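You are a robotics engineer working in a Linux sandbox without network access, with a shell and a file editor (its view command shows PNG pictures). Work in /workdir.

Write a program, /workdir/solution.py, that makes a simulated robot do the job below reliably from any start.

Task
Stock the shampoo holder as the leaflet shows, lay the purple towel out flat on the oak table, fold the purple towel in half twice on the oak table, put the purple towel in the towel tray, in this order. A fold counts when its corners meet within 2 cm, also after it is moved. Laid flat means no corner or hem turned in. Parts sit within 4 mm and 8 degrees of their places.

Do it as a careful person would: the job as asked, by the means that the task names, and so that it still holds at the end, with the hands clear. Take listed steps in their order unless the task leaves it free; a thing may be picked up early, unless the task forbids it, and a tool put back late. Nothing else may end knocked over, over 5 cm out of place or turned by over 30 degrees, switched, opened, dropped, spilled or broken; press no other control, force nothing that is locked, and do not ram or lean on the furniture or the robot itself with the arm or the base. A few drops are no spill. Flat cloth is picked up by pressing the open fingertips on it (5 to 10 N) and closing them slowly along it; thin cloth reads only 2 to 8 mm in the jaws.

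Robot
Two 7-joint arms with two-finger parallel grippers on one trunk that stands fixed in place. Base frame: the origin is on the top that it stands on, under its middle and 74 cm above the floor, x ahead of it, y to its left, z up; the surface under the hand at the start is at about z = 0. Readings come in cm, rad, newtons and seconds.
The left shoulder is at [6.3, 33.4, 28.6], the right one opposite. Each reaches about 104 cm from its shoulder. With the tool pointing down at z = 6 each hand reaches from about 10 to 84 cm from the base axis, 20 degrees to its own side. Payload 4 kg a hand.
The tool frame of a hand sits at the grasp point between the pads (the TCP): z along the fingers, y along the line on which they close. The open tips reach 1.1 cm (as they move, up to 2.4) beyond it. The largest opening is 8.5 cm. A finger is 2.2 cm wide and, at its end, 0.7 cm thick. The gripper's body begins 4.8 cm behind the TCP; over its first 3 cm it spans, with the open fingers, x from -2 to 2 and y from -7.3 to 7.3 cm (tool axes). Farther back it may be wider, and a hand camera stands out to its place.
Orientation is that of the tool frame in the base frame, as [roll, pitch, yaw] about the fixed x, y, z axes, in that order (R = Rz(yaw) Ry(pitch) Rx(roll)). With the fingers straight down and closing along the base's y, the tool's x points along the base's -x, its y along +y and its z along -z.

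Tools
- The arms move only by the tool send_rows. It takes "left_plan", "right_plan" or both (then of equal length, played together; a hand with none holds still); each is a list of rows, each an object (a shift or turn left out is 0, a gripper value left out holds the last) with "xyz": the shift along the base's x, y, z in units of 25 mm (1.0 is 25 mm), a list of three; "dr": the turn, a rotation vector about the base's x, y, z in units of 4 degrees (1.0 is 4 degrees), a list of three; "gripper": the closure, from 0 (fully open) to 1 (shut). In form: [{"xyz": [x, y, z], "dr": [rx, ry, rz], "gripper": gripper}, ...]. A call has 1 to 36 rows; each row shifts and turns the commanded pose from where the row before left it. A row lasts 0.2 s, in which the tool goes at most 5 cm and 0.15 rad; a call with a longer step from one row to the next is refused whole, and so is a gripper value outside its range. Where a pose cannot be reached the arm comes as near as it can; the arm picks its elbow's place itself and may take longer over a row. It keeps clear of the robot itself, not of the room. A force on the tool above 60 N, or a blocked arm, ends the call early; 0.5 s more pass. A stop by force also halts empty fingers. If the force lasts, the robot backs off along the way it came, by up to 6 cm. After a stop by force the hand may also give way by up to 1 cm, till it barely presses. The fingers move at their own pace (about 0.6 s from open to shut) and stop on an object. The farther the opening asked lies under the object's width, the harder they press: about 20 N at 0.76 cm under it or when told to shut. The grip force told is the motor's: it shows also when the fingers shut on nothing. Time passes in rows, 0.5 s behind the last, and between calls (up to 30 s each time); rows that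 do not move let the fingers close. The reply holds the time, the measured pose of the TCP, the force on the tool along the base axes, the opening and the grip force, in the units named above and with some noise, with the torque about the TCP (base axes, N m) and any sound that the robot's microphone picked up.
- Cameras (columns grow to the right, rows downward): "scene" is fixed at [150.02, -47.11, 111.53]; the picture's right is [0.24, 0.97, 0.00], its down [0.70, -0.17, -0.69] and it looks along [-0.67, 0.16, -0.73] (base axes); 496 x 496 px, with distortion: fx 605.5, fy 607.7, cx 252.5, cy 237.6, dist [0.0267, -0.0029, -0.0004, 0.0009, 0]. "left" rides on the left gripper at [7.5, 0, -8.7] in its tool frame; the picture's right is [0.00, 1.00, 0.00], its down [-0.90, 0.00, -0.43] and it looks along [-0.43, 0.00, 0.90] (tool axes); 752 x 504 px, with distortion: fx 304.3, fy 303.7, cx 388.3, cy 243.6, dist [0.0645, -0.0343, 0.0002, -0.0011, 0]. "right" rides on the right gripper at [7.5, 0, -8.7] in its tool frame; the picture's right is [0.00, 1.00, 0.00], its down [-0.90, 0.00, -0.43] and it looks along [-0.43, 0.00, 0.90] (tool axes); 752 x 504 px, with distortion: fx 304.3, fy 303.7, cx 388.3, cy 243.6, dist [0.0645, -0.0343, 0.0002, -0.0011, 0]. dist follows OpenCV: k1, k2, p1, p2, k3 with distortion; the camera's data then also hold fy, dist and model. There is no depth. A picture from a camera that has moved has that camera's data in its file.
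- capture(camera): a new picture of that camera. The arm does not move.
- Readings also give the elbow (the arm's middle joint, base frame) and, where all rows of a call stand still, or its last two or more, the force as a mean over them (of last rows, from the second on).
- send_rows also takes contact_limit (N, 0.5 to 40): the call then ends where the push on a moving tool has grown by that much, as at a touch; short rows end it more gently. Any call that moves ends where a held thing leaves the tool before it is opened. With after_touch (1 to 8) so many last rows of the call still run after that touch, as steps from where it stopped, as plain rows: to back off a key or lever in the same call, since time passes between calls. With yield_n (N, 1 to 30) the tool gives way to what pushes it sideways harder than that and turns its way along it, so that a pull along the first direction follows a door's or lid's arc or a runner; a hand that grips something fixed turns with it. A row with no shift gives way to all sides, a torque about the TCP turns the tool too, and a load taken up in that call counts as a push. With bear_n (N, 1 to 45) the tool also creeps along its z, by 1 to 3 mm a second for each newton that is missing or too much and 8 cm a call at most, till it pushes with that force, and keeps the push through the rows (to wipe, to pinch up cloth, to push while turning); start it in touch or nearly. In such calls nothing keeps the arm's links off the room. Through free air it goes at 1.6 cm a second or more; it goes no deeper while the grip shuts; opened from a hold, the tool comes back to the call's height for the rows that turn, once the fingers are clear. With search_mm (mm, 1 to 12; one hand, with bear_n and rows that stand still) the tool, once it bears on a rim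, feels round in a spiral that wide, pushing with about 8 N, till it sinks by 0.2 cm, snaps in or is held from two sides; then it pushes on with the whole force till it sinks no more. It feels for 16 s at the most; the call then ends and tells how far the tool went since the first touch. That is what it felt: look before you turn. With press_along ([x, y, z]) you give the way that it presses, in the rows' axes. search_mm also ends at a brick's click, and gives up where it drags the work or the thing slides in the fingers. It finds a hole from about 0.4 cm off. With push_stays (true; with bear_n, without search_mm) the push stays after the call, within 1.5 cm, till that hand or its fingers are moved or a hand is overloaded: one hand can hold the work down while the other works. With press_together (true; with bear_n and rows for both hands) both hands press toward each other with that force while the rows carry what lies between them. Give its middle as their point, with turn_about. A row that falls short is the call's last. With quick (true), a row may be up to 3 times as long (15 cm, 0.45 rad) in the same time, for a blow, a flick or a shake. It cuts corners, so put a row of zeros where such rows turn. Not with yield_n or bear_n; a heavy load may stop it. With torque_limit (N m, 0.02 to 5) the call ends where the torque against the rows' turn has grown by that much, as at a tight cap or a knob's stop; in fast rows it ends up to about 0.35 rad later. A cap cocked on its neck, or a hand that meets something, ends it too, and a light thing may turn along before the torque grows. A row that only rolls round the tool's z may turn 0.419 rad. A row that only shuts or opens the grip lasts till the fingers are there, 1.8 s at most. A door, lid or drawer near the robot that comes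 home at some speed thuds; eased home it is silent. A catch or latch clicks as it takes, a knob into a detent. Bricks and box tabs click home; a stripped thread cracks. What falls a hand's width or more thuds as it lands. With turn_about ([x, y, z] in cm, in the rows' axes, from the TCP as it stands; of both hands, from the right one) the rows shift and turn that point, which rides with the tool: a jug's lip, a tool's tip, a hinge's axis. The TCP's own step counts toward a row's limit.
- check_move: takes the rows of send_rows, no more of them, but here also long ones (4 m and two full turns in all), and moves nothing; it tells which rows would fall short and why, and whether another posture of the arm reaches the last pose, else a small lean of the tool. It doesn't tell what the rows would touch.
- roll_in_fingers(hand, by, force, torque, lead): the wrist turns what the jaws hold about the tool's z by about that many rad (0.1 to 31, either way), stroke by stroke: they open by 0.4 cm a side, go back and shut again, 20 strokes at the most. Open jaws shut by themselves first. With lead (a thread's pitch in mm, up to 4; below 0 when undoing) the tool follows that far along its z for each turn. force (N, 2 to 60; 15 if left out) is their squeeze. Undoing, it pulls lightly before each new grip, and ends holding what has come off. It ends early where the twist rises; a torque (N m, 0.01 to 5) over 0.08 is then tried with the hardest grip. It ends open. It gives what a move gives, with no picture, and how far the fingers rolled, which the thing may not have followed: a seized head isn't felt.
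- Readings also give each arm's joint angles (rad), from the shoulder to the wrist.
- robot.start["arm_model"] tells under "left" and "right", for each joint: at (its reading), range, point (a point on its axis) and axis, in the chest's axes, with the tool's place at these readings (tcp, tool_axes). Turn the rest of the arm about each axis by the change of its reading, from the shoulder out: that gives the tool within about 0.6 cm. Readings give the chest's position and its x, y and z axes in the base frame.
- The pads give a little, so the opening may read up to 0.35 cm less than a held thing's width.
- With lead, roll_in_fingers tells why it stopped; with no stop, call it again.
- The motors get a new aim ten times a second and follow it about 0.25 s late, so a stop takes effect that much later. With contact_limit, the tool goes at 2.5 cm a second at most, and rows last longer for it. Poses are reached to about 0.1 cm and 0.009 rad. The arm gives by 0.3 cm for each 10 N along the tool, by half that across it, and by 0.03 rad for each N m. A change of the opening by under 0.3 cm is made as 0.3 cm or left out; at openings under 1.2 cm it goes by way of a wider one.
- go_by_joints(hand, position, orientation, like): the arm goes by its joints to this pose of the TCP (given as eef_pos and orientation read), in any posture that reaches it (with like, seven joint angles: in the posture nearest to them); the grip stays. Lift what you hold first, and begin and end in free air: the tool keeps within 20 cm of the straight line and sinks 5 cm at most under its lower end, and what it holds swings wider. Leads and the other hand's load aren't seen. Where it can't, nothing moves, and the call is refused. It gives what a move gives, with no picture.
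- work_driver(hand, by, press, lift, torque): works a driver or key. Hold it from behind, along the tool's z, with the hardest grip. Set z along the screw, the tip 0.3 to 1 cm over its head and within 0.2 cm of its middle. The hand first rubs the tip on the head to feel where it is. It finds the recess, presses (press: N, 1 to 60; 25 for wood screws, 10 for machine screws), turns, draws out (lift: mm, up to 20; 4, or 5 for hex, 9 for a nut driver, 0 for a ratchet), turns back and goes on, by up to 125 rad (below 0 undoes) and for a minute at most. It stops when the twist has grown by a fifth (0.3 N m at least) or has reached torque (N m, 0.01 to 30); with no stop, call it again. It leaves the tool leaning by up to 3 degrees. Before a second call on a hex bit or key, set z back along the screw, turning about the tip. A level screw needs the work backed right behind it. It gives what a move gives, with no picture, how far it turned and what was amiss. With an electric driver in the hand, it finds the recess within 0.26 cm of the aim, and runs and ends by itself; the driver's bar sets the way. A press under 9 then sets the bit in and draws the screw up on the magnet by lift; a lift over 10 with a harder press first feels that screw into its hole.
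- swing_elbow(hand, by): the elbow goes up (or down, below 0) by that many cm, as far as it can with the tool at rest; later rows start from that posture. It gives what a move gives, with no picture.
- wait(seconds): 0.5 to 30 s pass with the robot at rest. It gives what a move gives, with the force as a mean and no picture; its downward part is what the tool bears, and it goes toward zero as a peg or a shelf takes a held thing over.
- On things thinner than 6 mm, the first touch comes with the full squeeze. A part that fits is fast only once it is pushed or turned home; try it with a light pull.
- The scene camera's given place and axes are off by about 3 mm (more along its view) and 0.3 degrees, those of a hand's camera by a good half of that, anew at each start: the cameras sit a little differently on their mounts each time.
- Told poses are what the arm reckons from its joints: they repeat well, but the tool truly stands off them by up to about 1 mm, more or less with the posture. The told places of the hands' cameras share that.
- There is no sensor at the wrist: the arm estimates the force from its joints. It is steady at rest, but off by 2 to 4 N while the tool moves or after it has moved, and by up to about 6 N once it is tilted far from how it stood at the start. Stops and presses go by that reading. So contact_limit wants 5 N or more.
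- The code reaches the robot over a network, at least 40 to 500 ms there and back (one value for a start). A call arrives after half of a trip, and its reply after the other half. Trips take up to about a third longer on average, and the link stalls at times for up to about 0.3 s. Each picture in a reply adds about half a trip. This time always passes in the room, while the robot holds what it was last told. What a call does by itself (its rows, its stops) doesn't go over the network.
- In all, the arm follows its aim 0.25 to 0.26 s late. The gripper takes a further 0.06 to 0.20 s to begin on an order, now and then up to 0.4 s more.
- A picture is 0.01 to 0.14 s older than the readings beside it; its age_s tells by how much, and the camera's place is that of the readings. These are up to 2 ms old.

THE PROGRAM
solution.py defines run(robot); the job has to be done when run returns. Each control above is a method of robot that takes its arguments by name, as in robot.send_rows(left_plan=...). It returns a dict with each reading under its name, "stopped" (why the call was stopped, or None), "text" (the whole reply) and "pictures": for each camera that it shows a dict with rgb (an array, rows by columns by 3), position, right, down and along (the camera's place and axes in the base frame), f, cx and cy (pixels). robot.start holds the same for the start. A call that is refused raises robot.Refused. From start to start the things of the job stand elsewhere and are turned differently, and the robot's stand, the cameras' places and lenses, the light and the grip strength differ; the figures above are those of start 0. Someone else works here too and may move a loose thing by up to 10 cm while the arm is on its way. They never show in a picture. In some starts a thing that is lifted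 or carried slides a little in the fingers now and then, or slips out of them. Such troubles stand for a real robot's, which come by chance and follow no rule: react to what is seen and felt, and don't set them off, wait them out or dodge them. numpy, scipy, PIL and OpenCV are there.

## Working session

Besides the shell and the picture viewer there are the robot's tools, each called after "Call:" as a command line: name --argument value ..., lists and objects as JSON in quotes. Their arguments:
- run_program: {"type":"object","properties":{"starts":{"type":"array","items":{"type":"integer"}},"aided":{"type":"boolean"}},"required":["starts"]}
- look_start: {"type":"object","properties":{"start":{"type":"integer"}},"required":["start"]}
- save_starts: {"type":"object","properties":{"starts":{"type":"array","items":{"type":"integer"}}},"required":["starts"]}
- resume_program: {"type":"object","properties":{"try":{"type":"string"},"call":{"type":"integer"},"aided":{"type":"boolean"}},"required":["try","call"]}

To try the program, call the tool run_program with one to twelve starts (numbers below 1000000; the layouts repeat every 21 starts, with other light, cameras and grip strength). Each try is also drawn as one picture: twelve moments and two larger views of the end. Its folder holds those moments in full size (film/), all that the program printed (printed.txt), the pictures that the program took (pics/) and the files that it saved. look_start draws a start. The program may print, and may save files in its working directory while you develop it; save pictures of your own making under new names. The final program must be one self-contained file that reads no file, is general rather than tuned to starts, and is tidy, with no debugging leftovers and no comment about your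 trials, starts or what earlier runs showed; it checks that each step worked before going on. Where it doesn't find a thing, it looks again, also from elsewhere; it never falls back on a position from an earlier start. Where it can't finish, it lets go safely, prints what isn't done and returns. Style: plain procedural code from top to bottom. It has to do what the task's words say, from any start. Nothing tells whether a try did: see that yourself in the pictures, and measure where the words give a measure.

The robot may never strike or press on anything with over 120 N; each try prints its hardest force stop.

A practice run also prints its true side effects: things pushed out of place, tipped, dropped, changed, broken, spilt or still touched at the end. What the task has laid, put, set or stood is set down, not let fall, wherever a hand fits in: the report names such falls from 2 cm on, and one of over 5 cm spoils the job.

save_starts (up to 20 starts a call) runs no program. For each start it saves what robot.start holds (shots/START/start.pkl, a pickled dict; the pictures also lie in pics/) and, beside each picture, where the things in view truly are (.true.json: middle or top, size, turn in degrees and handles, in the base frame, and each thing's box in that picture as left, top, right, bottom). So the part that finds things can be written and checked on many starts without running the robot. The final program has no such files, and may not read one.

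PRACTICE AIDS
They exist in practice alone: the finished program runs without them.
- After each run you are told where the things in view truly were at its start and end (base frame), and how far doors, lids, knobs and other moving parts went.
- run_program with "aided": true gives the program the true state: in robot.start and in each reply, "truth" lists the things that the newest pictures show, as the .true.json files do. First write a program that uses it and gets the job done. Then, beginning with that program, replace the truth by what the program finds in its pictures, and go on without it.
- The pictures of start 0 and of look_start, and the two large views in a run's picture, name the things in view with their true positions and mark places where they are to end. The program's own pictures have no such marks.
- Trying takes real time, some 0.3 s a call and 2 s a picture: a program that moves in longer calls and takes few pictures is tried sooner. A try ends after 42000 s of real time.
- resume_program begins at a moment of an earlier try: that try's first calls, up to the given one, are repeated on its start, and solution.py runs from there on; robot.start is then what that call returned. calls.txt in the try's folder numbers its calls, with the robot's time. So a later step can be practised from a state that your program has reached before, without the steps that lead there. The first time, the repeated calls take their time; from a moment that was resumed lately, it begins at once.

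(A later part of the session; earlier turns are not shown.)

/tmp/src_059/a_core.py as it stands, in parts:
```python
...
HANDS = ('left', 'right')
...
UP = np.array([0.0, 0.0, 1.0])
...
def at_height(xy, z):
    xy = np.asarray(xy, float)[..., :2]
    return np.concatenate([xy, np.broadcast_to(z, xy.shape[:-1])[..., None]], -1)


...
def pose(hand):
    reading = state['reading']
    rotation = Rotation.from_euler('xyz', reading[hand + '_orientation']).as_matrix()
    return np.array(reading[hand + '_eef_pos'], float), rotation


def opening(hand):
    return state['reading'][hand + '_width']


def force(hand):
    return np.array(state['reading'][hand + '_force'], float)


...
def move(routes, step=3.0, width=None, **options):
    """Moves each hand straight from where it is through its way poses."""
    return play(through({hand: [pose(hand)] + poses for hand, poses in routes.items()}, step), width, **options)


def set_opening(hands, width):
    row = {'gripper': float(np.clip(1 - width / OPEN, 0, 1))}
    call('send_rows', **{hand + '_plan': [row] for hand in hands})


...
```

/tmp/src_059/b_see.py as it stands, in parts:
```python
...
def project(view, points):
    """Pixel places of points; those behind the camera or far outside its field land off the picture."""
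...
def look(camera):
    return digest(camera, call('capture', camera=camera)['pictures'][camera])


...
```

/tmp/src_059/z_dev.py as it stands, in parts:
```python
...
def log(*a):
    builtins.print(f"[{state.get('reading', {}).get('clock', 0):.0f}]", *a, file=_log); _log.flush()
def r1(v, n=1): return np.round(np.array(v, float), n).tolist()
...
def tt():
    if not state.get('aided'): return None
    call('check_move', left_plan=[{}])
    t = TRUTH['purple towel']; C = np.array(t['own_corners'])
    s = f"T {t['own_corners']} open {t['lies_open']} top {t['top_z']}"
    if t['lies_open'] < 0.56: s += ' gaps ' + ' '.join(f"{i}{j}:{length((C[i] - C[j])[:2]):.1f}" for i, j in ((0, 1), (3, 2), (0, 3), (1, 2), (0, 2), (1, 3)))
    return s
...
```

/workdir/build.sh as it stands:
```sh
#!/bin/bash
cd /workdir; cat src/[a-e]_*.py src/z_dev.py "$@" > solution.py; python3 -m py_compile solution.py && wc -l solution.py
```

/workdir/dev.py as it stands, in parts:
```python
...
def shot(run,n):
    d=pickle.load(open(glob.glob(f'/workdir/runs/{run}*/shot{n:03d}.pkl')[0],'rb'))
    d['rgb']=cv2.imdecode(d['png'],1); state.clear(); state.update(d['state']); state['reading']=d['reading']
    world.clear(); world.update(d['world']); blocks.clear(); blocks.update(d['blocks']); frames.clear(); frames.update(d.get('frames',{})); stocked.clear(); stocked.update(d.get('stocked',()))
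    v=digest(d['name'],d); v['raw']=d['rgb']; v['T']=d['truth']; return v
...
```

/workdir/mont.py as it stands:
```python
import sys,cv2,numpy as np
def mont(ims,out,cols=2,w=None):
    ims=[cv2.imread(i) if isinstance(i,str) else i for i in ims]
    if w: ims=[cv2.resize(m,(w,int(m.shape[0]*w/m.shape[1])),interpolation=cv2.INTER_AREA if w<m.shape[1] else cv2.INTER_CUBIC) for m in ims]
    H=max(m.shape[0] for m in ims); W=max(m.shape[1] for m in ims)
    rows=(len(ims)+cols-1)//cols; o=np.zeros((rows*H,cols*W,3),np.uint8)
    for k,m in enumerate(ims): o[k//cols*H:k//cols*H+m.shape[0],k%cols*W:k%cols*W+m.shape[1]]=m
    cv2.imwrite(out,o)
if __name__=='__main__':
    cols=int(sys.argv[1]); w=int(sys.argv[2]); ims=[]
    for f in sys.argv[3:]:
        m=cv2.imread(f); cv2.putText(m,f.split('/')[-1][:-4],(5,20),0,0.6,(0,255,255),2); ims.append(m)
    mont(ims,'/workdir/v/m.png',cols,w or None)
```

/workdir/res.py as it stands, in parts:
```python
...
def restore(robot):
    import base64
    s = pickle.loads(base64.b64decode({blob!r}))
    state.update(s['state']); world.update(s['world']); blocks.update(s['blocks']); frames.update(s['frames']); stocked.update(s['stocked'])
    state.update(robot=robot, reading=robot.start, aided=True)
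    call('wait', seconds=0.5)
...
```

```bash
cd /workdir; awk -F'[][]' '$2>=720 && $2<=760' runs/059_start201/log.txt | cut -c1-260 | head -40; echo; awk -F'[][]' '$2>=1280 && $2<=1380' runs/059_start203/log.txt | cut -c1-260 | head -50
```

```text
[727]    shot 77 left call 363
[727] towel [32.81, 33.6, 1.56] [44.73, 26.99] area 0.992 1 T [[45.4, 11.2, 1.3], [19.0, 11.6, 0.3], [23.6, 54.7, 0.3], [46.4, 54.2, 1.2]] open 0.98 top 2.9
[727] sizes [[39.47, 43.42], [26.75, 24.05]] 0.93 tray -34.25
[727] flat? [[43.66, 23.83], [44.93, 26.67]] -0.27 [0.91, 0.88, 0.84, 0.72]
[727] STAGE 0
[727] tips [(0.91, [46.0, 11.1]), (0.84, [46.7, 54.8]), (0.72, [22.9, 56.4]), (0.88, [19.3, 11.6])]
[727] pairs [(0.98, [22.9, 56.4], [19.3, 11.6]), (0.46, [46.0, 11.1], [46.7, 54.8])] -23.8
[732]    shot 78 left call 366
[732] pinch left [22.6, 54.4] [0.99, -0.14] tilt -0.2 shift 1.95 1.0
[732] TROUBLE the towel is not where it was
[739]    shot 79 left call 369
[739] towel [32.84, 33.48, 1.56] [44.67, 26.96] area 0.992 1 T [[45.4, 11.2, 1.3], [19.0, 11.6, 0.3], [23.6, 54.7, 0.3], [46.4, 54.2, 1.2]] open 0.98 top 2.9
[739] sizes [[39.43, 43.36], [26.71, 24.08]] 0.931 tray -34.2
[739] flat? [[43.6, 23.77], [44.83, 26.69]] -0.22 [0.94, 0.88, 0.86, 0.78]
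[739] STAGE 0
[739] tips [(0.88, [46.0, 11.0]), (0.94, [46.7, 54.6]), (0.78, [23.0, 56.2]), (0.86, [19.3, 11.6])]
[739] pairs [(1.13, [23.0, 56.2], [19.3, 11.6]), (0.48, [46.0, 11.0], [46.7, 54.6])] -27.7
[743]    shot 80 left call 372
[743] pinch left [22.6, 54.2] [0.99, -0.15] tilt -0.2 shift 1.95 1.0
[743] TROUBLE the towel is not where it was
[748]    shot 81 left call 375
[748] towel [32.88, 33.51, 1.56] [44.66, 26.94] area 0.991 1 T [[45.4, 11.2, 1.3], [19.0, 11.6, 0.3], [23.6, 54.7, 0.3], [46.4, 54.2, 1.2]] open 0.98 top 2.9
[748] sizes [[39.83, 43.29], [26.7, 24.13]] 0.932 tray -34.28
[748] flat? [[43.69, 23.95], [44.85, 26.6]] -0.38 [0.88, 0.88, 0.75, 0.75]
[748] STAGE 0
[748] tips [(0.88, [45.9, 11.0]), (0.75, [46.8, 54.7]), (0.75, [22.9, 56.3]), (0.88, [19.4, 11.6])]
[748] pairs [(0.66, [22.9, 56.3], [19.4, 11.6]), (0.35, [45.9, 11.0], [46.8, 54.7])] -15.7
[753]    shot 82 left call 378
[753] pinch left [22.6, 54.2] [0.99, -0.14] tilt -0.2 shift 1.95 1.0
[753] TROUBLE the towel is not where it was
[758]    shot 83 left call 381
[758] towel [32.92, 33.54, 1.55] [44.56, 27.11] area 0.992 1 T [[45.4, 11.2, 1.3], [19.0, 11.6, 0.3], [23.6, 54.7, 0.3], [46.4, 54.2, 1.2]] open 0.98 top 2.9
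[758] sizes [[39.94, 43.4], [26.82, 24.01]] 0.929 tray -34.27
[758] flat? [[43.65, 23.75], [44.84, 26.96]] -0.33 [0.87, 0.83, 0.81, 0.78]
[758] STAGE 0
[758] tips [(0.81, [46.1, 11.1]), (0.87, [46.6, 54.7]), (0.78, [22.9, 56.3]), (0.83, [19.1, 11.6])]
[758] pairs [(0.93, [22.9, 56.3], [19.1, 11.6]), (0.45, [46.1, 11.1], [46.6, 54.7])] -22.7
[758] drag -38.6

[1285]    shot 114 left call 613
[1285] towel [16.83, -7.74, 0.64] [22.34, 14.27] area 0.269 1 T [[5.4, -8.1, 2.4], [3.8, -9.2, 1.3], [4.7, -9.4, 0.9], [4.7, -9.6, 0.3]] open 0.28 top 3.8 gaps 01:1.9 32:0.2 03:1.7 12:0.9 02:1.5 13:1.0
[1285] sizes [[22.28, 21.39], [14.08, 13.73]] 0.956 tray -16.12
[1285] STAGE 3
[1292]    view T [[5.4, -8.1, 2.4], [3.8, -9.2, 1.3], [4.7, -9.4, 0.9], [4.7, -9.6, 0.3]] open 0.28 top 3.8 gaps 01:1.9 32:0.2 03:1.7 12:0.9 02:1.5 13:1.0
[1292]    shot 115 left call 618
[1312]    view T [[5.4, -8.1, 2.4], [3.8, -9.2, 1.3], [4.7, -9.4, 0.9], [4.7, -9.6, 0.3]] open 0.28 top 3.8 gaps 01:1.9 32:0.2 03:1.7 12:0.9 02:1.5 13:1.0
[1312]    shot 116 right call 625
[1330]    elbow [18.5, -3.5, 2.5] [6.8, -0.1, 0.3] 2.2
[1335]    elbow [-7.1, -7.7, 1.8] [-3.0, -3.2, 0.4] 1.6
[1335]    view T [[5.4, -8.1, 2.4], [3.8, -9.2, 1.3], [4.7, -9.4, 0.9], [4.7, -9.6, 0.3]] open 0.28 top 3.8 gaps 01:1.9 32:0.2 03:1.7 12:0.9 02:1.5 13:1.0
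[1335]    shot 117 right call 634
[1335] CORNERS table 
[1335] offsets [[0.35, 0.31], [0.34, -0.0], [-0.62, -0.02]]
[1335] UNFOLD
[1335] TROUBLE the right hand has no free way
[1358]    elbow [9.2, 26.2, 12.2] [4.1, 4.2, 0.4] 2.7
[1359]    contorted right
[1370]    elbow [-0.9, -14.2, 2.4] [0.4, -6.2, 0.4] 1.7
[1374]    shot 118 left call 644
[1374] towel [16.82, -7.74, 0.64] [22.9, 14.55] area 0.282 1 T [[5.4, -8.1, 2.4], [3.8, -9.2, 1.3], [4.7, -9.4, 0.9], [4.7, -9.6, 0.3]] open 0.28 top 3.8 gaps 01:1.9 32:0.2 03:1.7 12:0.9 02:1.5 13:1.0
[1374] sizes [[22.8, 21.88], [14.43, 13.97]] 0.956 tray -16.26
[1374] STAGE 0
[1374] tips [(0.9, [13.0, -19.8]), (0.79, [30.0, -6.4]), (0.82, [21.9, 4.6]), (0.86, [3.3, -8.9])]
[1374] pairs [] inf
[1374] drag -34.5
```

```bash
cd /workdir; for r in 058_start180 058_start166 058_start153 059_start201; do echo == $r; grep -A14 'plan F1' runs/$r/log.txt | grep -E 'pinch|shut|laid|left behind|\] towel|shot' | cut -c1-230 | head -42; done
```

```text
== 058_start180
[448]    shot 53 left call 228
[448] pinch left [21.8, 54.0] [1.0, -0.08] tilt -0.2 shift -0.1 1.0
[456]    shut True -0.1 0.51 [1.1, 1.1, -0.5]
[465]    shot 54 right call 235
[465] pinch right [18.7, 13.9] [1.0, -0.08] tilt -0.0 shift -0.7 1.0
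[473]    shut True -0.1 0.44 [1.1, 1.6, -1.2]
[475]    shot 55 left call 240
[475]    left behind 0.0 1.0 0.51 T [[48.0, 53.6, 1.3], [29.0, 54.1, 9.2], [25.7, 13.1, 6.9], [44.2, 10.7, 1.0]] open 0.76 top 9.2
[475]    shot 56 right call 242
[475]    left behind 0.0 1.0 0.44 T [[48.0, 53.6, 1.3], [29.0, 54.1, 9.2], [25.7, 13.2, 7.0], [44.2, 10.7, 1.0]] open 0.76 top 9.2
[480]    laid [0.51, 0.44] T [[48.7, 53.5, 1.5], [44.8, 53.8, 3.5], [41.7, 13.0, 1.2], [44.5, 11.0, 1.1]] open 0.48 top 3.5 gaps 01:3.9 32:3.4 03:42.7 12:40.9 02:41.1 13:42.8
[493]    shot 57 left call 250
[776]    shot 79 left call 375
[776] pinch left [19.9, 52.5] [1.0, -0.01] tilt -0.2 shift -0.4 1.0
[784]    shut True -0.1 0.44 [1.0, -0.4, -0.4]
[792]    shot 80 right call 382
[792] pinch right [19.5, 12.4] [1.0, -0.01] tilt -0.0 shift -0.4 1.0
[799]    shut True -0.1 0.48 [-0.5, 1.7, -0.8]
[802]    shot 81 left call 387
[802]    left behind 0.0 1.0 0.44 T [[26.2, 11.0, 7.3], [45.1, 10.2, 1.4], [46.4, 53.8, 0.3], [27.2, 54.5, 7.2]] open 0.76 top 8.6
[802]    shot 82 right call 389
[802]    left behind 0.0 1.0 0.48 T [[26.2, 11.0, 7.3], [45.1, 10.2, 1.4], [46.4, 53.8, 0.3], [27.2, 54.5, 7.2]] open 0.76 top 8.6
[806]    laid [0.44, 0.48] T [[41.2, 11.2, 1.7], [45.2, 10.2, 1.4], [46.8, 53.7, 0.3], [43.7, 54.7, 1.5]] open 0.48 top 2.9 gaps 01:4.1 32:3.3 03:43.6 12:43.5 02:42.9 13:44.5
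[821]    shot 83 left call 398
[1142]    shot 108 left call 535
[1142] pinch left [20.7, 54.0] [1.0, -0.05] tilt -0.2 shift -0.2 1.0
[1150]    shut True -0.1 0.37 [2.3, 0.5, 0.2]
[1159]    shot 109 right call 542
[1159] pinch right [18.7, 13.9] [1.0, -0.05] tilt -0.0 shift -0.55 1.0
[1166]    shut True -0.1 0.48 [0.2, 0.8, -0.9]
[1168]    shot 110 left call 547
[1168]    left behind 0.0 1.0 0.37 T [[46.4, 54.5, 1.0], [27.8, 55.4, 7.4], [25.4, 12.7, 7.0], [44.3, 10.9, 1.4]] open 0.77 top 8.4
[1168]    shot 111 right call 549
[1168]    left behind 0.0 1.0 0.48 T [[46.4, 54.5, 1.0], [27.8, 55.4, 7.4], [25.4, 12.7, 7.0], [44.3, 10.9, 1.4]] open 0.77 top 8.4
[1172]    laid [0.37, 0.48] T [[46.5, 54.5, 0.5], [44.1, 54.8, 1.9], [40.4, 12.4, 1.2], [43.0, 11.1, 1.3]] open 0.5 top 2.9 gaps 01:2.4 32:2.9 03:43.5 12:42.6 02:42.5 13:43.7
[1186]    shot 112 left call 557
[1186] towel [39.05, 33.88, 1.51] [44.52, 13.47] area 0.5 1 T [[46.7, 54.4, 0.6], [45.9, 55.0, 2.6], [43.7, 12.2, 2.3], [43.4, 11.1, 0.9]] open 0.51 top 2.6 gaps 01:1.0 32:1.1 03:43.4 12:42.9 02:42.3 13:44.0
== 058_start166
[440]    shot 56 left call 241
[440] pinch left [22.5, 55.0] [1.0, -0.02] tilt -0.2 shift -0.3 1.0
[447]    shut True -0.1 0.43 [-0.2, -1.0, -0.2]
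[455]    shot 57 right call 247
[455] pinch right [21.6, 15.0] [1.0, -0.02] tilt -0.0 shift -0.75 1.0
[461]    shut True -0.1 0.43 [0.9, 2.1, 0.3]
[463]    shot 58 left call 252
[463]    left behind 0.0 1.0 0.43 T [[28.7, 13.6, 6.9], [47.2, 13.0, 1.0], [48.3, 56.0, 1.1], [29.7, 57.2, 7.4]] open 0.75 top 8.8
[463]    shot 59 right call 254
[463]    left behind 0.0 1.0 0.43 T [[28.7, 13.6, 6.9], [47.2, 13.0, 1.0], [48.3, 56.0, 1.1], [29.7, 57.2, 7.4]] open 0.76 top 8.8
[467]    laid [0.43, 0.43] T [[44.2, 14.4, 1.0], [46.5, 12.9, 1.0], [49.0, 55.9, 0.8], [45.6, 57.5, 1.7]] open 0.5 top 3.3 gaps 01:2.7 32:3.8 03:43.1 12:43.1 02:41.8 13:44.6
[481]    shot 60 left call 263
[481] towel [41.54, 35.37, 1.55] [44.64, 13.63] area 0.507 1 T [[46.9, 14.1, 1.7], [45.8, 12.9, 0.9], [48.6, 56.0, 0.8], [48.3, 57.4, 1.5]] open 0.51 top 2.2 gaps 01:1.6 32:1.4 03:43.3 12:43.2 02:41.9 13:44.6
[835]    shot 92 left call 430
[835] pinch left [22.9, 54.3] [1.0, 0.01] tilt -0.2 shift -0.15 1.0
[842]    shut True -0.1 0.35 [-1.2, 0.7, -1.5]
[850]    shot 93 right call 436
[850] pinch right [23.4, 14.5] [1.0, 0.01] tilt -0.0 shift -0.7 1.0
[856]    shut True -0.1 0.41 [-1.9, 3.3, 0.7]
[858]    shot 94 left call 441
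[858]    left behind 0.0 1.0 0.35 T [[48.4, 56.3, 1.0], [30.1, 56.0, 8.3], [30.4, 13.5, 7.5], [48.8, 12.8, 1.4]] open 0.76 top 8.4
[858]    shot 95 right call 443
[858]    left behind 0.0 1.0 0.41 T [[48.4, 56.3, 1.0], [30.1, 55.9, 8.3], [30.4, 13.5, 7.5], [48.8, 12.8, 1.4]] open 0.76 top 8.4
[861]    laid [0.35, 0.41] T [[48.6, 56.4, 1.1], [46.4, 57.1, 2.6], [45.9, 14.1, 1.9], [48.7, 12.9, 1.4]] open 0.46 top 3.1 gaps 01:2.3 32:3.0 03:43.5 12:43.0 02:42.4 13:44.3
[874]    shot 96 left call 451
[874] towel [44.08, 35.55, 1.63] [44.75, 14.61] area 0.518 1 T [[47.2, 56.6, 0.3], [48.2, 58.2, 0.5], [52.1, 14.8, 1.1], [49.1, 13.2, 0.8]] open 0.52 top 2.1 gaps 01:1.9 32:3.4 03:43.4 12:43.6 02:42.1 13:45.0
[1110]    shot 117 left call 563
[1110] pinch left [23.1, 55.9] [1.0, -0.01] tilt -0.2 shift -0.3 1.0
[1116]    shut True -0.1 0.32 [-0.8, 0.2, -1.3]
[1125]    shot 118 right call 570
[1125] pinch right [22.7, 16.0] [1.0, -0.01] tilt -0.0 shift -0.55 1.0
[1133]    shut True -0.1 0.32 [-1.0, 0.8, 1.1]
[1134]    shot 119 left call 575
[1134]    left behind 0.0 1.0 0.32 T [[29.5, 14.7, 8.4], [47.8, 13.6, 1.4], [49.0, 57.2, 0.3], [30.3, 55.2, 9.3]] open 0.74 top 9.3
[1134]    shot 120 right call 577
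[1134]    left behind 0.0 1.0 0.32 T [[29.5, 14.7, 8.4], [47.8, 13.6, 1.4], [49.0, 57.2, 0.3], [30.2, 55.3, 9.4]] open 0.74 top 9.4
[1137]    laid [0.32, 0.32] T [[44.9, 14.4, 3.1], [47.7, 13.7, 1.5], [49.4, 57.1, 0.3], [46.1, 55.5, 3.6]] open 0.52 top 3.6 gaps 01:2.9 32:3.7 03:41.1 12:43.4 02:42.9 13:41.8
[1151]    shot 121 left call 585
[1151] towel [42.62, 35.84, 1.56] [44.65, 13.42] area 0.507 1 T [[48.3, 14.4, 1.7], [48.0, 13.7, 1.2], [49.4, 57.2, 0.3], [49.1, 57.6, 0.8]] open 0.52 top 2.3 gaps 01:0.8 32:0.5 03:43.2 12:43.5 02:42.8 13:43.9
== 058_start153
[955]    shot 92 left call 467
[955] pinch left [16.4, 55.7] [1.0, 0.0] tilt -0.2 shift 0.0 1.0
[961]    shut True -0.1 0.27 [-2.2, 0.0, -3.2]
[970]    shot 93 right call 473
[970] pinch right [16.5, 15.9] [1.0, 0.0] tilt -0.0 shift 0.05 1.0
[976]    shut True -0.1 0.39 [-0.7, 1.3, -1.7]
[978]    shot 94 left call 478
[978]    left behind 0.0 1.0 0.27 T [[41.7, 13.4, 0.3], [23.4, 14.7, 7.0], [23.5, 57.7, 8.5], [42.9, 57.1, 0.3]] open 0.75 top 8.6
[978]    shot 95 right call 480
[978]    left behind 0.0 1.0 0.39 T [[41.7, 13.4, 0.3], [23.4, 14.7, 7.0], [23.5, 57.7, 8.5], [42.9, 57.1, 0.3]] open 0.75 top 8.6
[982]    laid [0.27, 0.39] T [[41.6, 13.3, 0.3], [39.0, 15.4, 1.5], [39.7, 58.6, 3.0], [43.2, 56.8, 0.3]] open 0.49 top 3.7 gaps 01:3.3 32:3.9 03:43.5 12:43.2 02:45.3 13:41.6
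[996]    shot 96 left call 488
[998]    shot 97 left call 490
[998] towel [37.12, 35.8, 1.6] [44.26, 14.26] area 0.51 2 T [[41.8, 13.6, 0.3], [45.0, 15.0, 0.9], [42.9, 57.4, 0.6], [43.5, 56.6, 0.3]] open 0.53 top 1.9 gaps 01:3.5 32:1.0 03:43.0 12:42.5 02:43.8 13:41.6
[1251]    shot 121 left call 609
[1251] pinch left [16.3, 55.0] [1.0, 0.03] tilt -0.2 shift 0.05 1.0
[1258]    shut True -0.1 0.27 [-1.9, -0.3, 3.2]
[1266]    shot 122 right call 615
[1266] pinch right [17.3, 15.8] [1.0, 0.03] tilt -0.0 shift 0.3 1.0
[1272]    shut True -0.1 0.39 [-0.2, -0.1, -1.9]
[1274]    shot 123 left call 620
[1274]    left behind 0.0 1.0 0.27 T [[43.1, 13.9, 0.3], [24.1, 14.4, 7.1], [23.4, 57.3, 8.3], [42.2, 57.6, 0.3]] open 0.77 top 8.7
[1274]    shot 124 right call 622
[1274]    left behind 0.0 1.0 0.39 T [[43.1, 13.9, 0.3], [24.1, 14.4, 7.1], [23.3, 57.3, 8.3], [42.2, 57.6, 0.3]] open 0.77 top 8.7
[1278]    laid [0.33, 0.39] T [[43.1, 13.9, 0.3], [38.7, 15.2, 1.8], [39.4, 58.8, 3.1], [42.7, 57.5, 0.3]] open 0.52 top 3.4 gaps 01:4.6 32:3.5 03:43.6 12:43.6 02:45.1 13:42.5
[1292]    shot 125 left call 630
[1294]    shot 126 left call 632
[1294] towel [36.65, 36.13, 1.59] [44.54, 13.44] area 0.507 2 T [[43.1, 13.9, 0.3], [43.6, 15.2, 1.6], [42.3, 58.1, 0.6], [42.9, 57.2, 0.3]] open 0.53 top 2.0 gaps 01:1.4 32:1.1 03:43.3 12:42.9 02:44.2 13:42.0
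== 059_start201
[486]    shot 57 left call 251
[486] pinch left [22.9, 54.8] [1.0, -0.09] tilt -0.2 shift -0.35 1.0
[493]    shut True -0.1 0.29 [0.4, -0.6, 1.5]
[502]    shot 58 right call 258
[502] pinch right [19.3, 14.8] [1.0, -0.09] tilt -0.0 shift -0.8 1.0
[508]    shut True -0.1 0.4 [0.0, 0.0, 1.3]
[510]    shot 59 left call 263
[510]    left behind 0.0 1.0 0.29 T [[48.9, 54.1, 1.2], [30.1, 55.7, 7.1], [26.3, 13.7, 7.0], [44.5, 11.5, 1.1]] open 0.74 top 8.5
[510]    shot 60 right call 265
[510]    left behind 0.0 1.0 0.4 T [[48.9, 54.1, 1.2], [30.1, 55.8, 7.1], [26.3, 13.7, 7.0], [44.5, 11.5, 1.1]] open 0.74 top 8.5
[515]    laid [0.29, 0.4] T [[49.0, 54.1, 1.4], [46.0, 54.8, 1.4], [42.3, 13.4, 1.2], [44.4, 11.6, 1.1]] open 0.51 top 2.7 gaps 01:3.1 32:2.8 03:42.7 12:41.6 02:41.2 13:43.2
[527]    shot 61 left call 273
[916]    shot 93 left call 449
[916] pinch left [20.3, 53.1] [1.0, -0.02] tilt -0.2 shift -0.25 1.0
[923]    shut True -0.1 0.4 [0.1, -0.8, 2.4]
[932]    shot 94 right call 456
[932] pinch right [19.3, 12.9] [1.0, -0.02] tilt -0.0 shift -0.55 1.0
[940]    shut True -0.1 0.4 [1.5, 1.4, 1.5]
[941]    shot 95 left call 461
[941]    left behind 0.0 1.0 0.4 T [[26.3, 11.4, 7.0], [44.9, 10.8, 1.0], [46.7, 54.2, 0.5], [27.7, 55.3, 7.4]] open 0.76 top 8.7
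[941]    shot 96 right call 463
[941]    left behind 0.0 1.0 0.4 T [[26.3, 11.4, 7.0], [44.9, 10.8, 1.0], [46.7, 54.2, 0.5], [27.7, 55.3, 7.4]] open 0.76 top 8.7
[945]    laid [0.4, 0.4] T [[41.9, 11.8, 1.3], [45.1, 11.0, 0.9], [47.2, 54.2, 0.5], [44.8, 55.9, 1.5]] open 0.47 top 3.0 gaps 01:3.3 32:2.9 03:44.2 12:43.3 02:42.7 13:44.9
[957]    shot 97 left call 471
[1166]    shot 111 left call 564
[1166] pinch left [20.5, 52.2] [1.0, -0.03] tilt -0.2 shift -0.4 1.0
[1172]    shut True -0.1 0.4 [0.4, 0.8, -0.1]
[1182]    shot 112 right call 571
[1182] pinch right [19.3, 13.4] [1.0, -0.03] tilt -0.0 shift -0.45 1.0
[1190]    shut True -0.1 0.56 [1.2, -0.4, -0.7]
[1192]    shot 113 left call 576
[1192]    left behind 0.0 1.0 0.4 T [[26.2, 11.4, 7.0], [44.7, 10.3, 1.5], [46.9, 54.0, 0.4], [27.9, 54.7, 7.3]] open 0.78 top 8.6
[1192]    shot 114 right call 578
[1192]    left behind 0.0 1.0 0.56 T [[26.2, 11.4, 7.0], [44.7, 10.3, 1.5], [46.9, 54.0, 0.4], [27.9, 54.7, 7.3]] open 0.78 top 8.6
[1196]    laid [0.4, 0.56] T [[41.7, 11.2, 1.4], [45.0, 10.4, 1.5], [47.6, 54.0, 0.4], [45.0, 55.8, 1.6]] open 0.47 top 3.0 gaps 01:3.4 32:3.2 03:44.7 12:43.7 02:43.2 13:45.4
[1208]    shot 115 left call 586
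[1502]    shot 140 left call 722
[1502] pinch left [20.7, 54.1] [1.0, -0.04] tilt -0.2 shift -0.5 1.0
[1508]    shut True -0.1 0.45 [1.0, -0.3, 1.6]
[1519]    shot 141 right call 729
[1519] pinch right [19.3, 14.2] [1.0, -0.04] tilt -0.0 shift -0.5 1.0
[1525]    shut True -0.1 0.56 [1.5, -0.4, 0.9]
```

```bash
cd /workdir; ls -t exp | head -40; cat res.py; sed -n 462,472p runs/059_start201/calls.txt | cut -c1-200; sed -n 577,586p runs/059_start201/calls.txt | cut -c1-200; sed -n 389,398p runs/058_start180/calls.txt | cut -c1-200
```

```text
r5.py
r4.py
r3.py
r2.py
r1.py
q1.py
q0.py
n1.py
m1.py
k14.py
k13.py
k12.py
k11.py
k10.py
k8.py
k9.py
k7.py
k6.py
k5.py
k4.py
h4.py
k3.py
k0.py
k2.py
k1.py
h3.py
h2.py
h1.py
p1.py
t1.py
s3.py
s2.py
s1.py
e11.py
e10.py
base.py
e9.py
e8.py
e7.py
e6.py
# res.py RUN TIME main.py : builds solution.py with the program state of the last shot before TIME; prints the call to resume at
import sys,re,glob,pickle,base64,os
run,t=sys.argv[1],float(sys.argv[2]); d=glob.glob(f'runs/{run}*')[0]
for l in open(d+'/log.txt'):
    m=re.match(r'\[(\d+)\]\s+shot (\d+) \w+ call (\d+)',l)
    if m and int(m[1])<=t: n,c=int(m[2]),int(m[3])
s=pickle.load(open(f'{d}/shot{n:03d}.pkl','rb'))
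blob=base64.b64encode(pickle.dumps({k:s[k] for k in ('state','world','blocks','frames','stocked')})).decode()
open('/tmp/res_head.py','w').write(f'''
def restore(robot):
    import base64
    s = pickle.loads(base64.b64decode({blob!r}))
    state.update(s['state']); world.update(s['world']); blocks.update(s['blocks']); frames.update(s['frames']); stocked.update(s['stocked'])
    state.update(robot=robot, reading=robot.start, aided=True)
    call('wait', seconds=0.5)
''')
os.system('./build.sh /tmp/res_head.py '+' '.join(sys.argv[3:]))
calls=open(d+'/calls.txt').read().split('\n')
print('own count',c,'shot',n); print('\n'.join(l[:100] for l in calls if re.match(r'\s*(\d+)',l) and abs(float(re.search(r'([\d.]+) s',l)[1])-t)<2))
462 941.6 s check_move
463 941.8 s capture
464 942.1 s check_move
465 945.2 s send_rows
466 945.5 s check_move
467 948.7 s send_rows
468 952.2 s send_rows
469 954.1 s send_rows
470 957.0 s send_rows
471 957.1 s capture
472 960.0 s send_rows
577 1192.2 s check_move
578 1192.4 s capture
579 1192.7 s check_move
580 1195.8 s send_rows
581 1196.0 s check_move
582 1200.0 s send_rows
583 1203.7 s send_rows
584 1205.3 s send_rows
585 1208.4 s send_rows
586 1208.6 s capture
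389 802.5 s capture
390 803.0 s check_move
391 806.2 s send_rows
392 806.5 s check_move
393 810.4 s send_rows
394 814.1 s send_rows
395 816.0 s send_rows
396 817.8 s swing_elbow
397 820.7 s send_rows
398 821.0 s capture
```

```bash
cd /workdir; sed -n 241,249p runs/058_start180/calls.txt; cat > exp/u1.py <<'EOF'

def run(robot):
    restore(robot)
    log('laid', [r1(pose(h)[0]) for h in HANDS], [opening(h) for h in HANDS], tt())
    look('right'); look('left')
    for w in (1.5, 2.2, 3.0, 3.85, 5.5):
        set_opening(HANDS, w)
        log('open', w, [r1(force(h)) for h in HANDS], tt()); look('right')
    for gone in (1.5, 2.5, 3, 3):
        move({h: [(pose(h)[0] + gone * UP, pose(h)[1])] for h in HANDS})
        log('up', gone, tt()); look('right')
EOF
python3 res.py 058_start180 476 exp/u1.py
```

```text
241 475.9 s check_move
242 476.1 s capture
243 476.6 s check_move
244 480.0 s send_rows
245 480.2 s check_move
246 483.8 s send_rows
247 488.1 s send_rows
248 489.9 s send_rows
249 492.9 s send_rows
2207 solution.py
own count 242 shot 56
239 475.1 s send_rows
240 475.4 s capture
241 475.9 s check_move
242 476.1 s capture
243 476.6 s check_move
```

Call:
resume_program --try "058_start180" --call 245 --aided true

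```text
start 180: the program ran to its end; ended at 500 s after 31 calls; force stops 0; side effects: none; picture: runs/060_start180/film.png
truly, at the start (base frame, cm): shampoo holder middle [49.7, -35.6, 1.5], turned -96.0 degrees; small shampoo bottle middle [50.4, -16.1, 5.8], turned -6.0 degrees; small rinse bottle middle [67.3, -37.8, 5.8], turned -93.0 degrees; scalp tonic bottle middle [86.1, -24.5, 5.8], turned 149.0 degrees; small mask tub middle [67.5, -27.4, 2.1], turned 160.0 degrees; scalp brush middle [62.9, -52.2, 2.4], turned -82.0 degrees; purple towel middle [61.7, -3.5, 2.1], its own corners [[64.2, -1.7, 0.3], [71.9, -8.1, 1.2], [70.1, -8.3, 4.8], [45.5, -8.7, 0.7]], 29% lying open; oak table top [49.7, -1.0, 0.0], turned 90.0 degrees; towel tray top [68.0, 35.5, 0.5], turned 90.0 degrees; shampoo holder leaflet middle [28.3, -25.3, 13.3], turned 96.0 degrees; towel tray middle [68.0, 35.5, 1.1], turned 90.0 degrees
truly, at the end (base frame, cm): shampoo holder middle [49.7, -35.6, 1.5], turned -96.0 degrees; small shampoo bottle middle [54.0, -30.1, 6.6], turned -21.0 degrees; small rinse bottle middle [53.2, -36.1, 6.6], turned -48.0 degrees; scalp tonic bottle middle [52.6, -41.9, 6.6], turned -167.0 degrees; small mask tub middle [47.3, -31.5, 2.9], turned 70.0 degrees; scalp brush middle [46.3, -39.3, 3.2], turned 68.0 degrees; purple towel middle [40.7, 33.3, 0.7], its own corners [[48.6, 53.7, 1.0], [47.5, 55.1, 0.5], [47.6, 12.9, 0.8], [44.5, 11.0, 1.1]], 52% lying open; oak table top [49.7, -1.0, 0.0], turned 90.0 degrees; towel tray top [68.0, 35.5, 0.5], turned 90.0 degrees; towel tray middle [68.0, 35.5, 1.1], turned 90.0 degrees; shampoo holder leaflet middle [28.3, -25.3, 13.3], turned 96.0 degrees
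```

```bash
cd /workdir; cut -c1-220 runs/060_start180/log.txt; cat sh.py; ls runs/060_start180; python3 sh.py 3 620 060_start180:57,59,60,61,62,63,64,65,66
```

```text
[482] laid [[44.7, 53.4, 3.6], [41.8, 13.5, 3.6]] [0.51, 0.44] T [[48.7, 53.5, 1.5], [44.8, 53.8, 3.5], [41.6, 13.0, 1.2], [44.5, 11.0, 1.1]] open 0.48 top 3.5 gaps 01:3.9 32:3.5 03:42.7 12:40.9 02:41.1 13:42.8
[482]    shot 57 right call 245
[482]    shot 58 left call 246
[484] open 1.5 [[2.4, -0.8, 1.1], [0.1, 1.4, 0.1]] T [[48.7, 53.5, 1.3], [45.3, 54.8, 3.9], [41.3, 13.1, 1.3], [44.6, 11.0, 1.0]] open 0.48 top 3.9 gaps 01:3.6 32:3.9 03:42.7 12:41.9 02:41.1 13:43.8
[484]    shot 59 right call 249
[486] open 2.2 [[2.5, -1.0, 1.0], [0.1, 1.2, -0.2]] T [[48.4, 53.7, 1.3], [45.7, 54.7, 3.9], [41.0, 13.9, 1.7], [44.6, 11.0, 1.0]] open 0.49 top 3.9 gaps 01:2.9 32:4.6 03:42.9 12:41.1 02:40.5 13:43.7
[486]    shot 60 right call 252
[488] open 3.0 [[2.3, -0.8, 1.1], [0.1, 1.2, -0.4]] T [[48.4, 53.7, 1.3], [46.1, 54.8, 3.6], [42.1, 15.3, 4.9], [44.6, 11.0, 1.0]] open 0.5 top 4.9 gaps 01:2.5 32:5.0 03:42.9 12:39.7 02:38.9 13:43.8
[488]    shot 61 right call 255
[490] open 3.85 [[2.3, -1.1, 1.0], [0.1, 1.2, -0.5]] T [[48.4, 53.7, 1.3], [46.5, 54.9, 3.3], [42.9, 15.5, 5.1], [44.6, 11.0, 1.0]] open 0.51 top 5.1 gaps 01:2.2 32:4.8 03:42.9 12:39.6 02:38.6 13:43.9
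[490]    shot 62 right call 258
[492] open 5.5 [[2.1, -1.0, 1.1], [0.1, 1.2, -0.5]] T [[48.4, 53.7, 1.3], [47.3, 55.1, 2.0], [44.5, 15.4, 5.0], [44.6, 11.0, 1.0]] open 0.51 top 5.0 gaps 01:1.8 32:4.4 03:42.9 12:39.8 02:38.5 13:44.2
[492]    shot 63 right call 261
[494] up 1.5 T [[48.6, 53.7, 1.0], [47.5, 55.1, 0.5], [44.6, 15.4, 5.0], [44.6, 11.0, 1.0]] open 0.51 top 5.0 gaps 01:1.8 32:4.4 03:42.9 12:39.8 02:38.5 13:44.2
[494]    shot 64 right call 264
[496] up 2.5 T [[48.6, 53.7, 1.0], [47.5, 55.1, 0.5], [47.6, 12.9, 0.8], [44.5, 11.0, 1.1]] open 0.52 top 1.9 gaps 01:1.8 32:3.6 03:42.9 12:42.2 02:40.8 13:44.2
[496]    shot 65 right call 267
[498] up 3 T [[48.6, 53.7, 1.0], [47.5, 55.1, 0.5], [47.6, 12.9, 0.8], [44.5, 11.0, 1.1]] open 0.52 top 1.9 gaps 01:1.8 32:3.6 03:42.9 12:42.2 02:40.8 13:44.2
[498]    shot 66 right call 270
[499] up 3 T [[48.6, 53.7, 1.0], [47.5, 55.1, 0.5], [47.6, 12.9, 0.8], [44.5, 11.0, 1.1]] open 0.52 top 1.9 gaps 01:1.8 32:3.6 03:42.9 12:42.2 02:40.8 13:44.2
[499]    shot 67 right call 273
# sh.py cols w run:shot ...
import sys,pickle,glob,cv2
from mont import mont
ims=[]
for a in sys.argv[3:]:
    r,ns=a.split(':')
    for n in ns.split(','):
        d=pickle.load(open(glob.glob(f'/workdir/runs/{r}/shot{int(n):03d}.pkl')[0],'rb')); m=cv2.imdecode(d['png'],1)[...,::-1].copy()
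        cv2.putText(m,f"{r[-3:]}:{n} {d['name']} t{d['reading']['clock']:.0f}",(5,25),0,0.9,(0,255,255),2); ims.append(m)
mont(ims,'/workdir/v/m.png',int(sys.argv[1]),int(sys.argv[2]) or None)
calls.txt
film
film.png
log.txt
pics
printed.txt
shot057.pkl
shot058.pkl
shot059.pkl
shot060.pkl
shot061.pkl
shot062.pkl
shot063.pkl
shot064.pkl
shot065.pkl
shot066.pkl
shot067.pkl
solution.py
```

View /workdir/v/m.png

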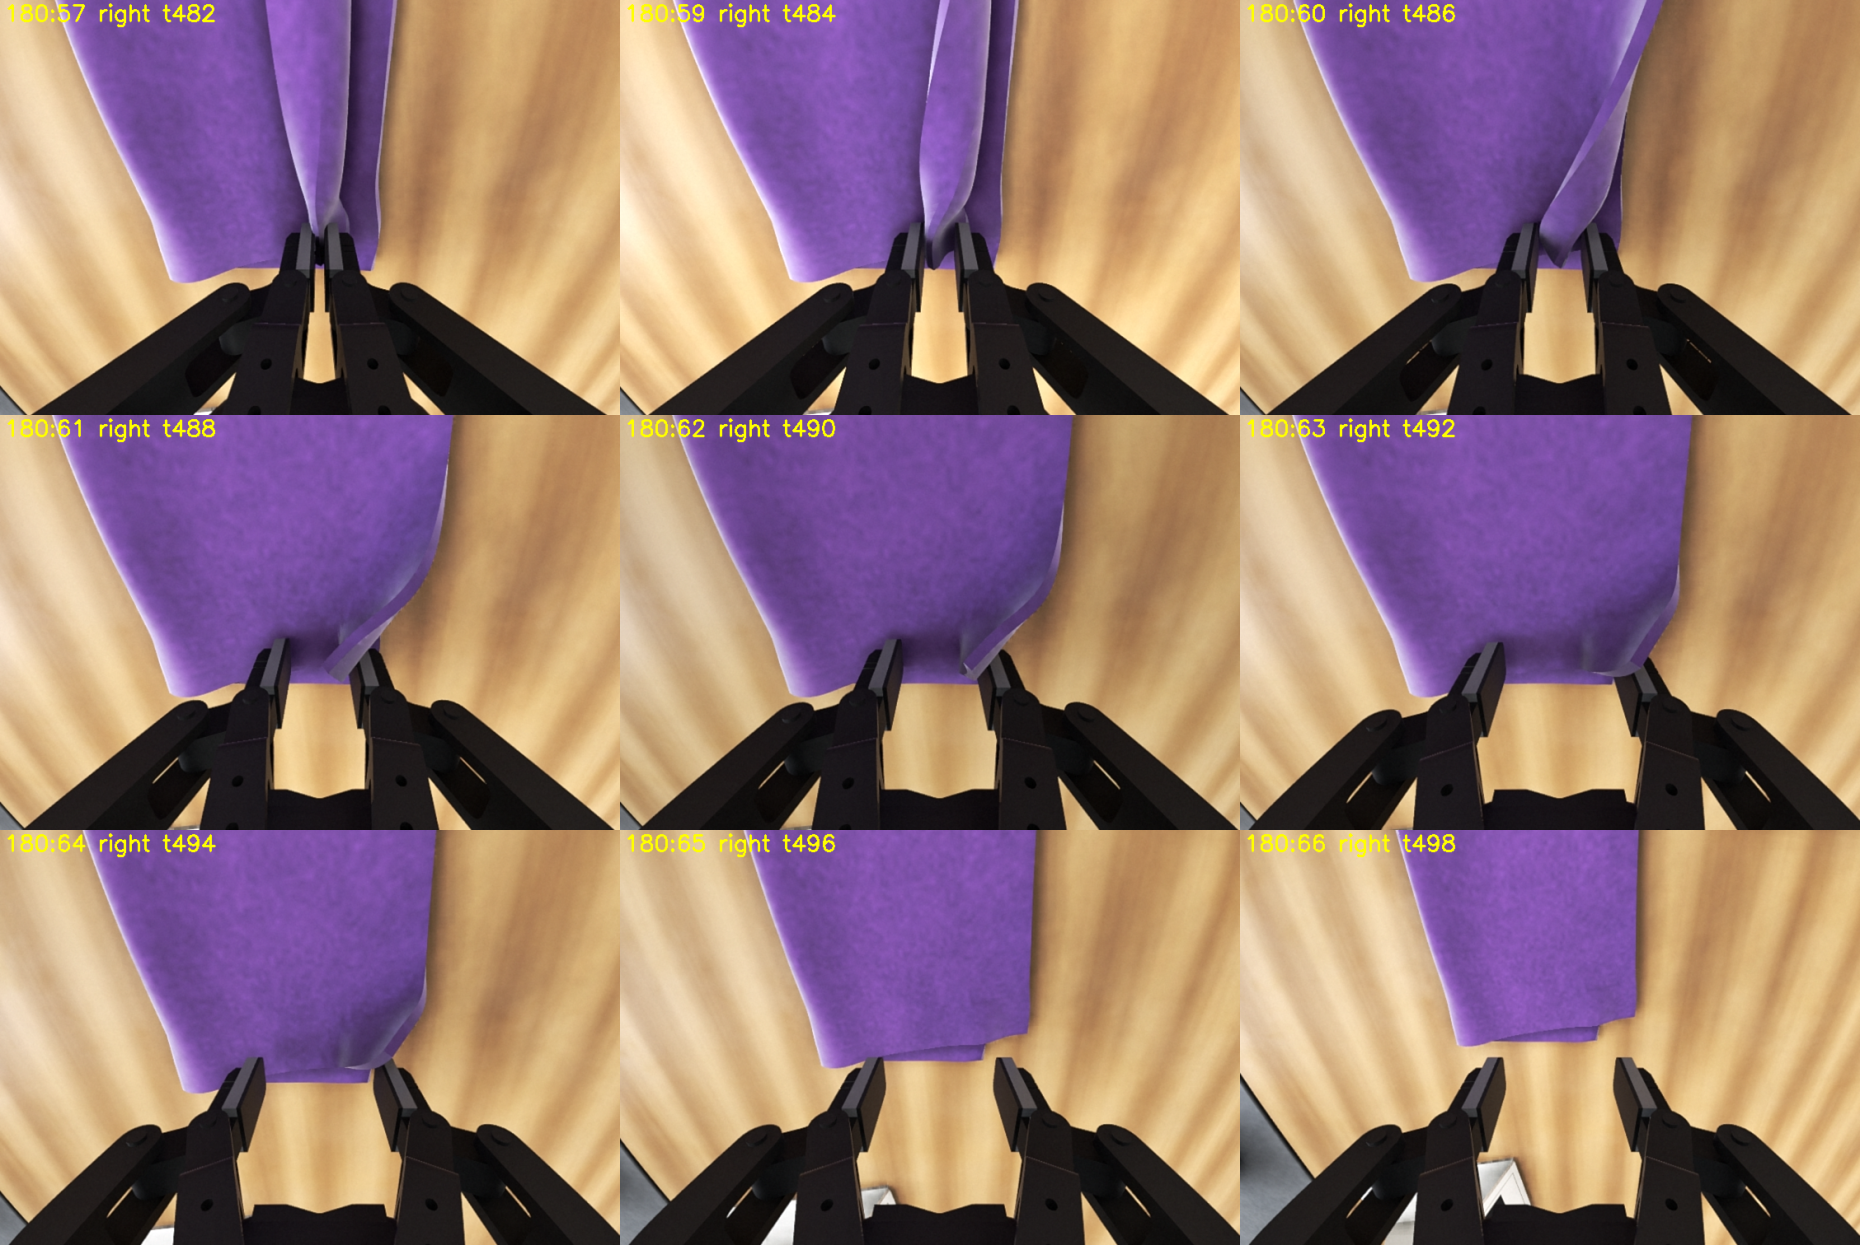

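```bash
cd /workdir; cat dev.py; cat > t_crease.py <<'EOF'
from dev import *
import sys
ims=[]
for n in (57,58,66):
    v=shot('060_start180',n)
    v=v[0] if isinstance(v,tuple) else v
    h=('right','left')[n==58]; P=pose(h)[0]
    xs=np.arange(-16,8,0.05); ys=np.arange(-14,14,0.05)
    G=P[:2]+np.stack(np.meshgrid(xs,ys),-1)
    px=project(v,at_height(G,1.0)).astype(np.float32)
    im=cv2.remap(v['rgb'].astype(np.uint8),px[...,0],px[...,1],1)
    for k in range(0,480,20): im[::4,k]=255
    ims.append(im)
cv2.imwrite('v/m.png',np.hstack(ims)[...,::-1])
EOF
python3 t_crease.py
```

```text
import pickle,glob,sys,time
import os
_src=''.join(open('/workdir/src/'+f).read() for f in sorted(os.listdir('/workdir/src')) if f[0] in 'abcde' and f.endswith('.py'))
exec(_src)
from mont import mont
def log(*a): print(*a)
def r1(v,n=1): return np.round(np.array(v,float),n).tolist()
TN={'shampoo bottle':'small shampoo bottle','rinse bottle':'small rinse bottle','tonic bottle':'scalp tonic bottle','mask tub':'small mask tub','scalp brush':'scalp brush'}
def shot(run,n):
    d=pickle.load(open(glob.glob(f'/workdir/runs/{run}*/shot{n:03d}.pkl')[0],'rb'))
    d['rgb']=cv2.imdecode(d['png'],1); state.clear(); state.update(d['state']); state['reading']=d['reading']
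    world.clear(); world.update(d['world']); blocks.clear(); blocks.update(d['blocks']); frames.clear(); frames.update(d.get('frames',{})); stocked.clear(); stocked.update(d.get('stocked',()))
    v=digest(d['name'],d); v['raw']=d['rgb']; v['T']=d['truth']; return v
def show(v,pts=(),crop=None,scale=1,col=(0,0,255)):
    im=cv2.resize(v['raw'][...,::-1],None,fx=scale,fy=scale,interpolation=cv2.INTER_CUBIC)
    for p in project(v,np.array(pts)) if len(pts) else []: cv2.circle(im,tuple(np.round((p+0.5)*scale-0.5).astype(int).tolist()),1,col,-1)
    if crop is not None:
        c=project(v,np.array(crop[0],float))*scale; h=crop[1]*scale
        im=cv2.getRectSubPix(im,(2*h,2*h),(float(c[0]),float(c[1])))
    return im
def tt(): return None
```

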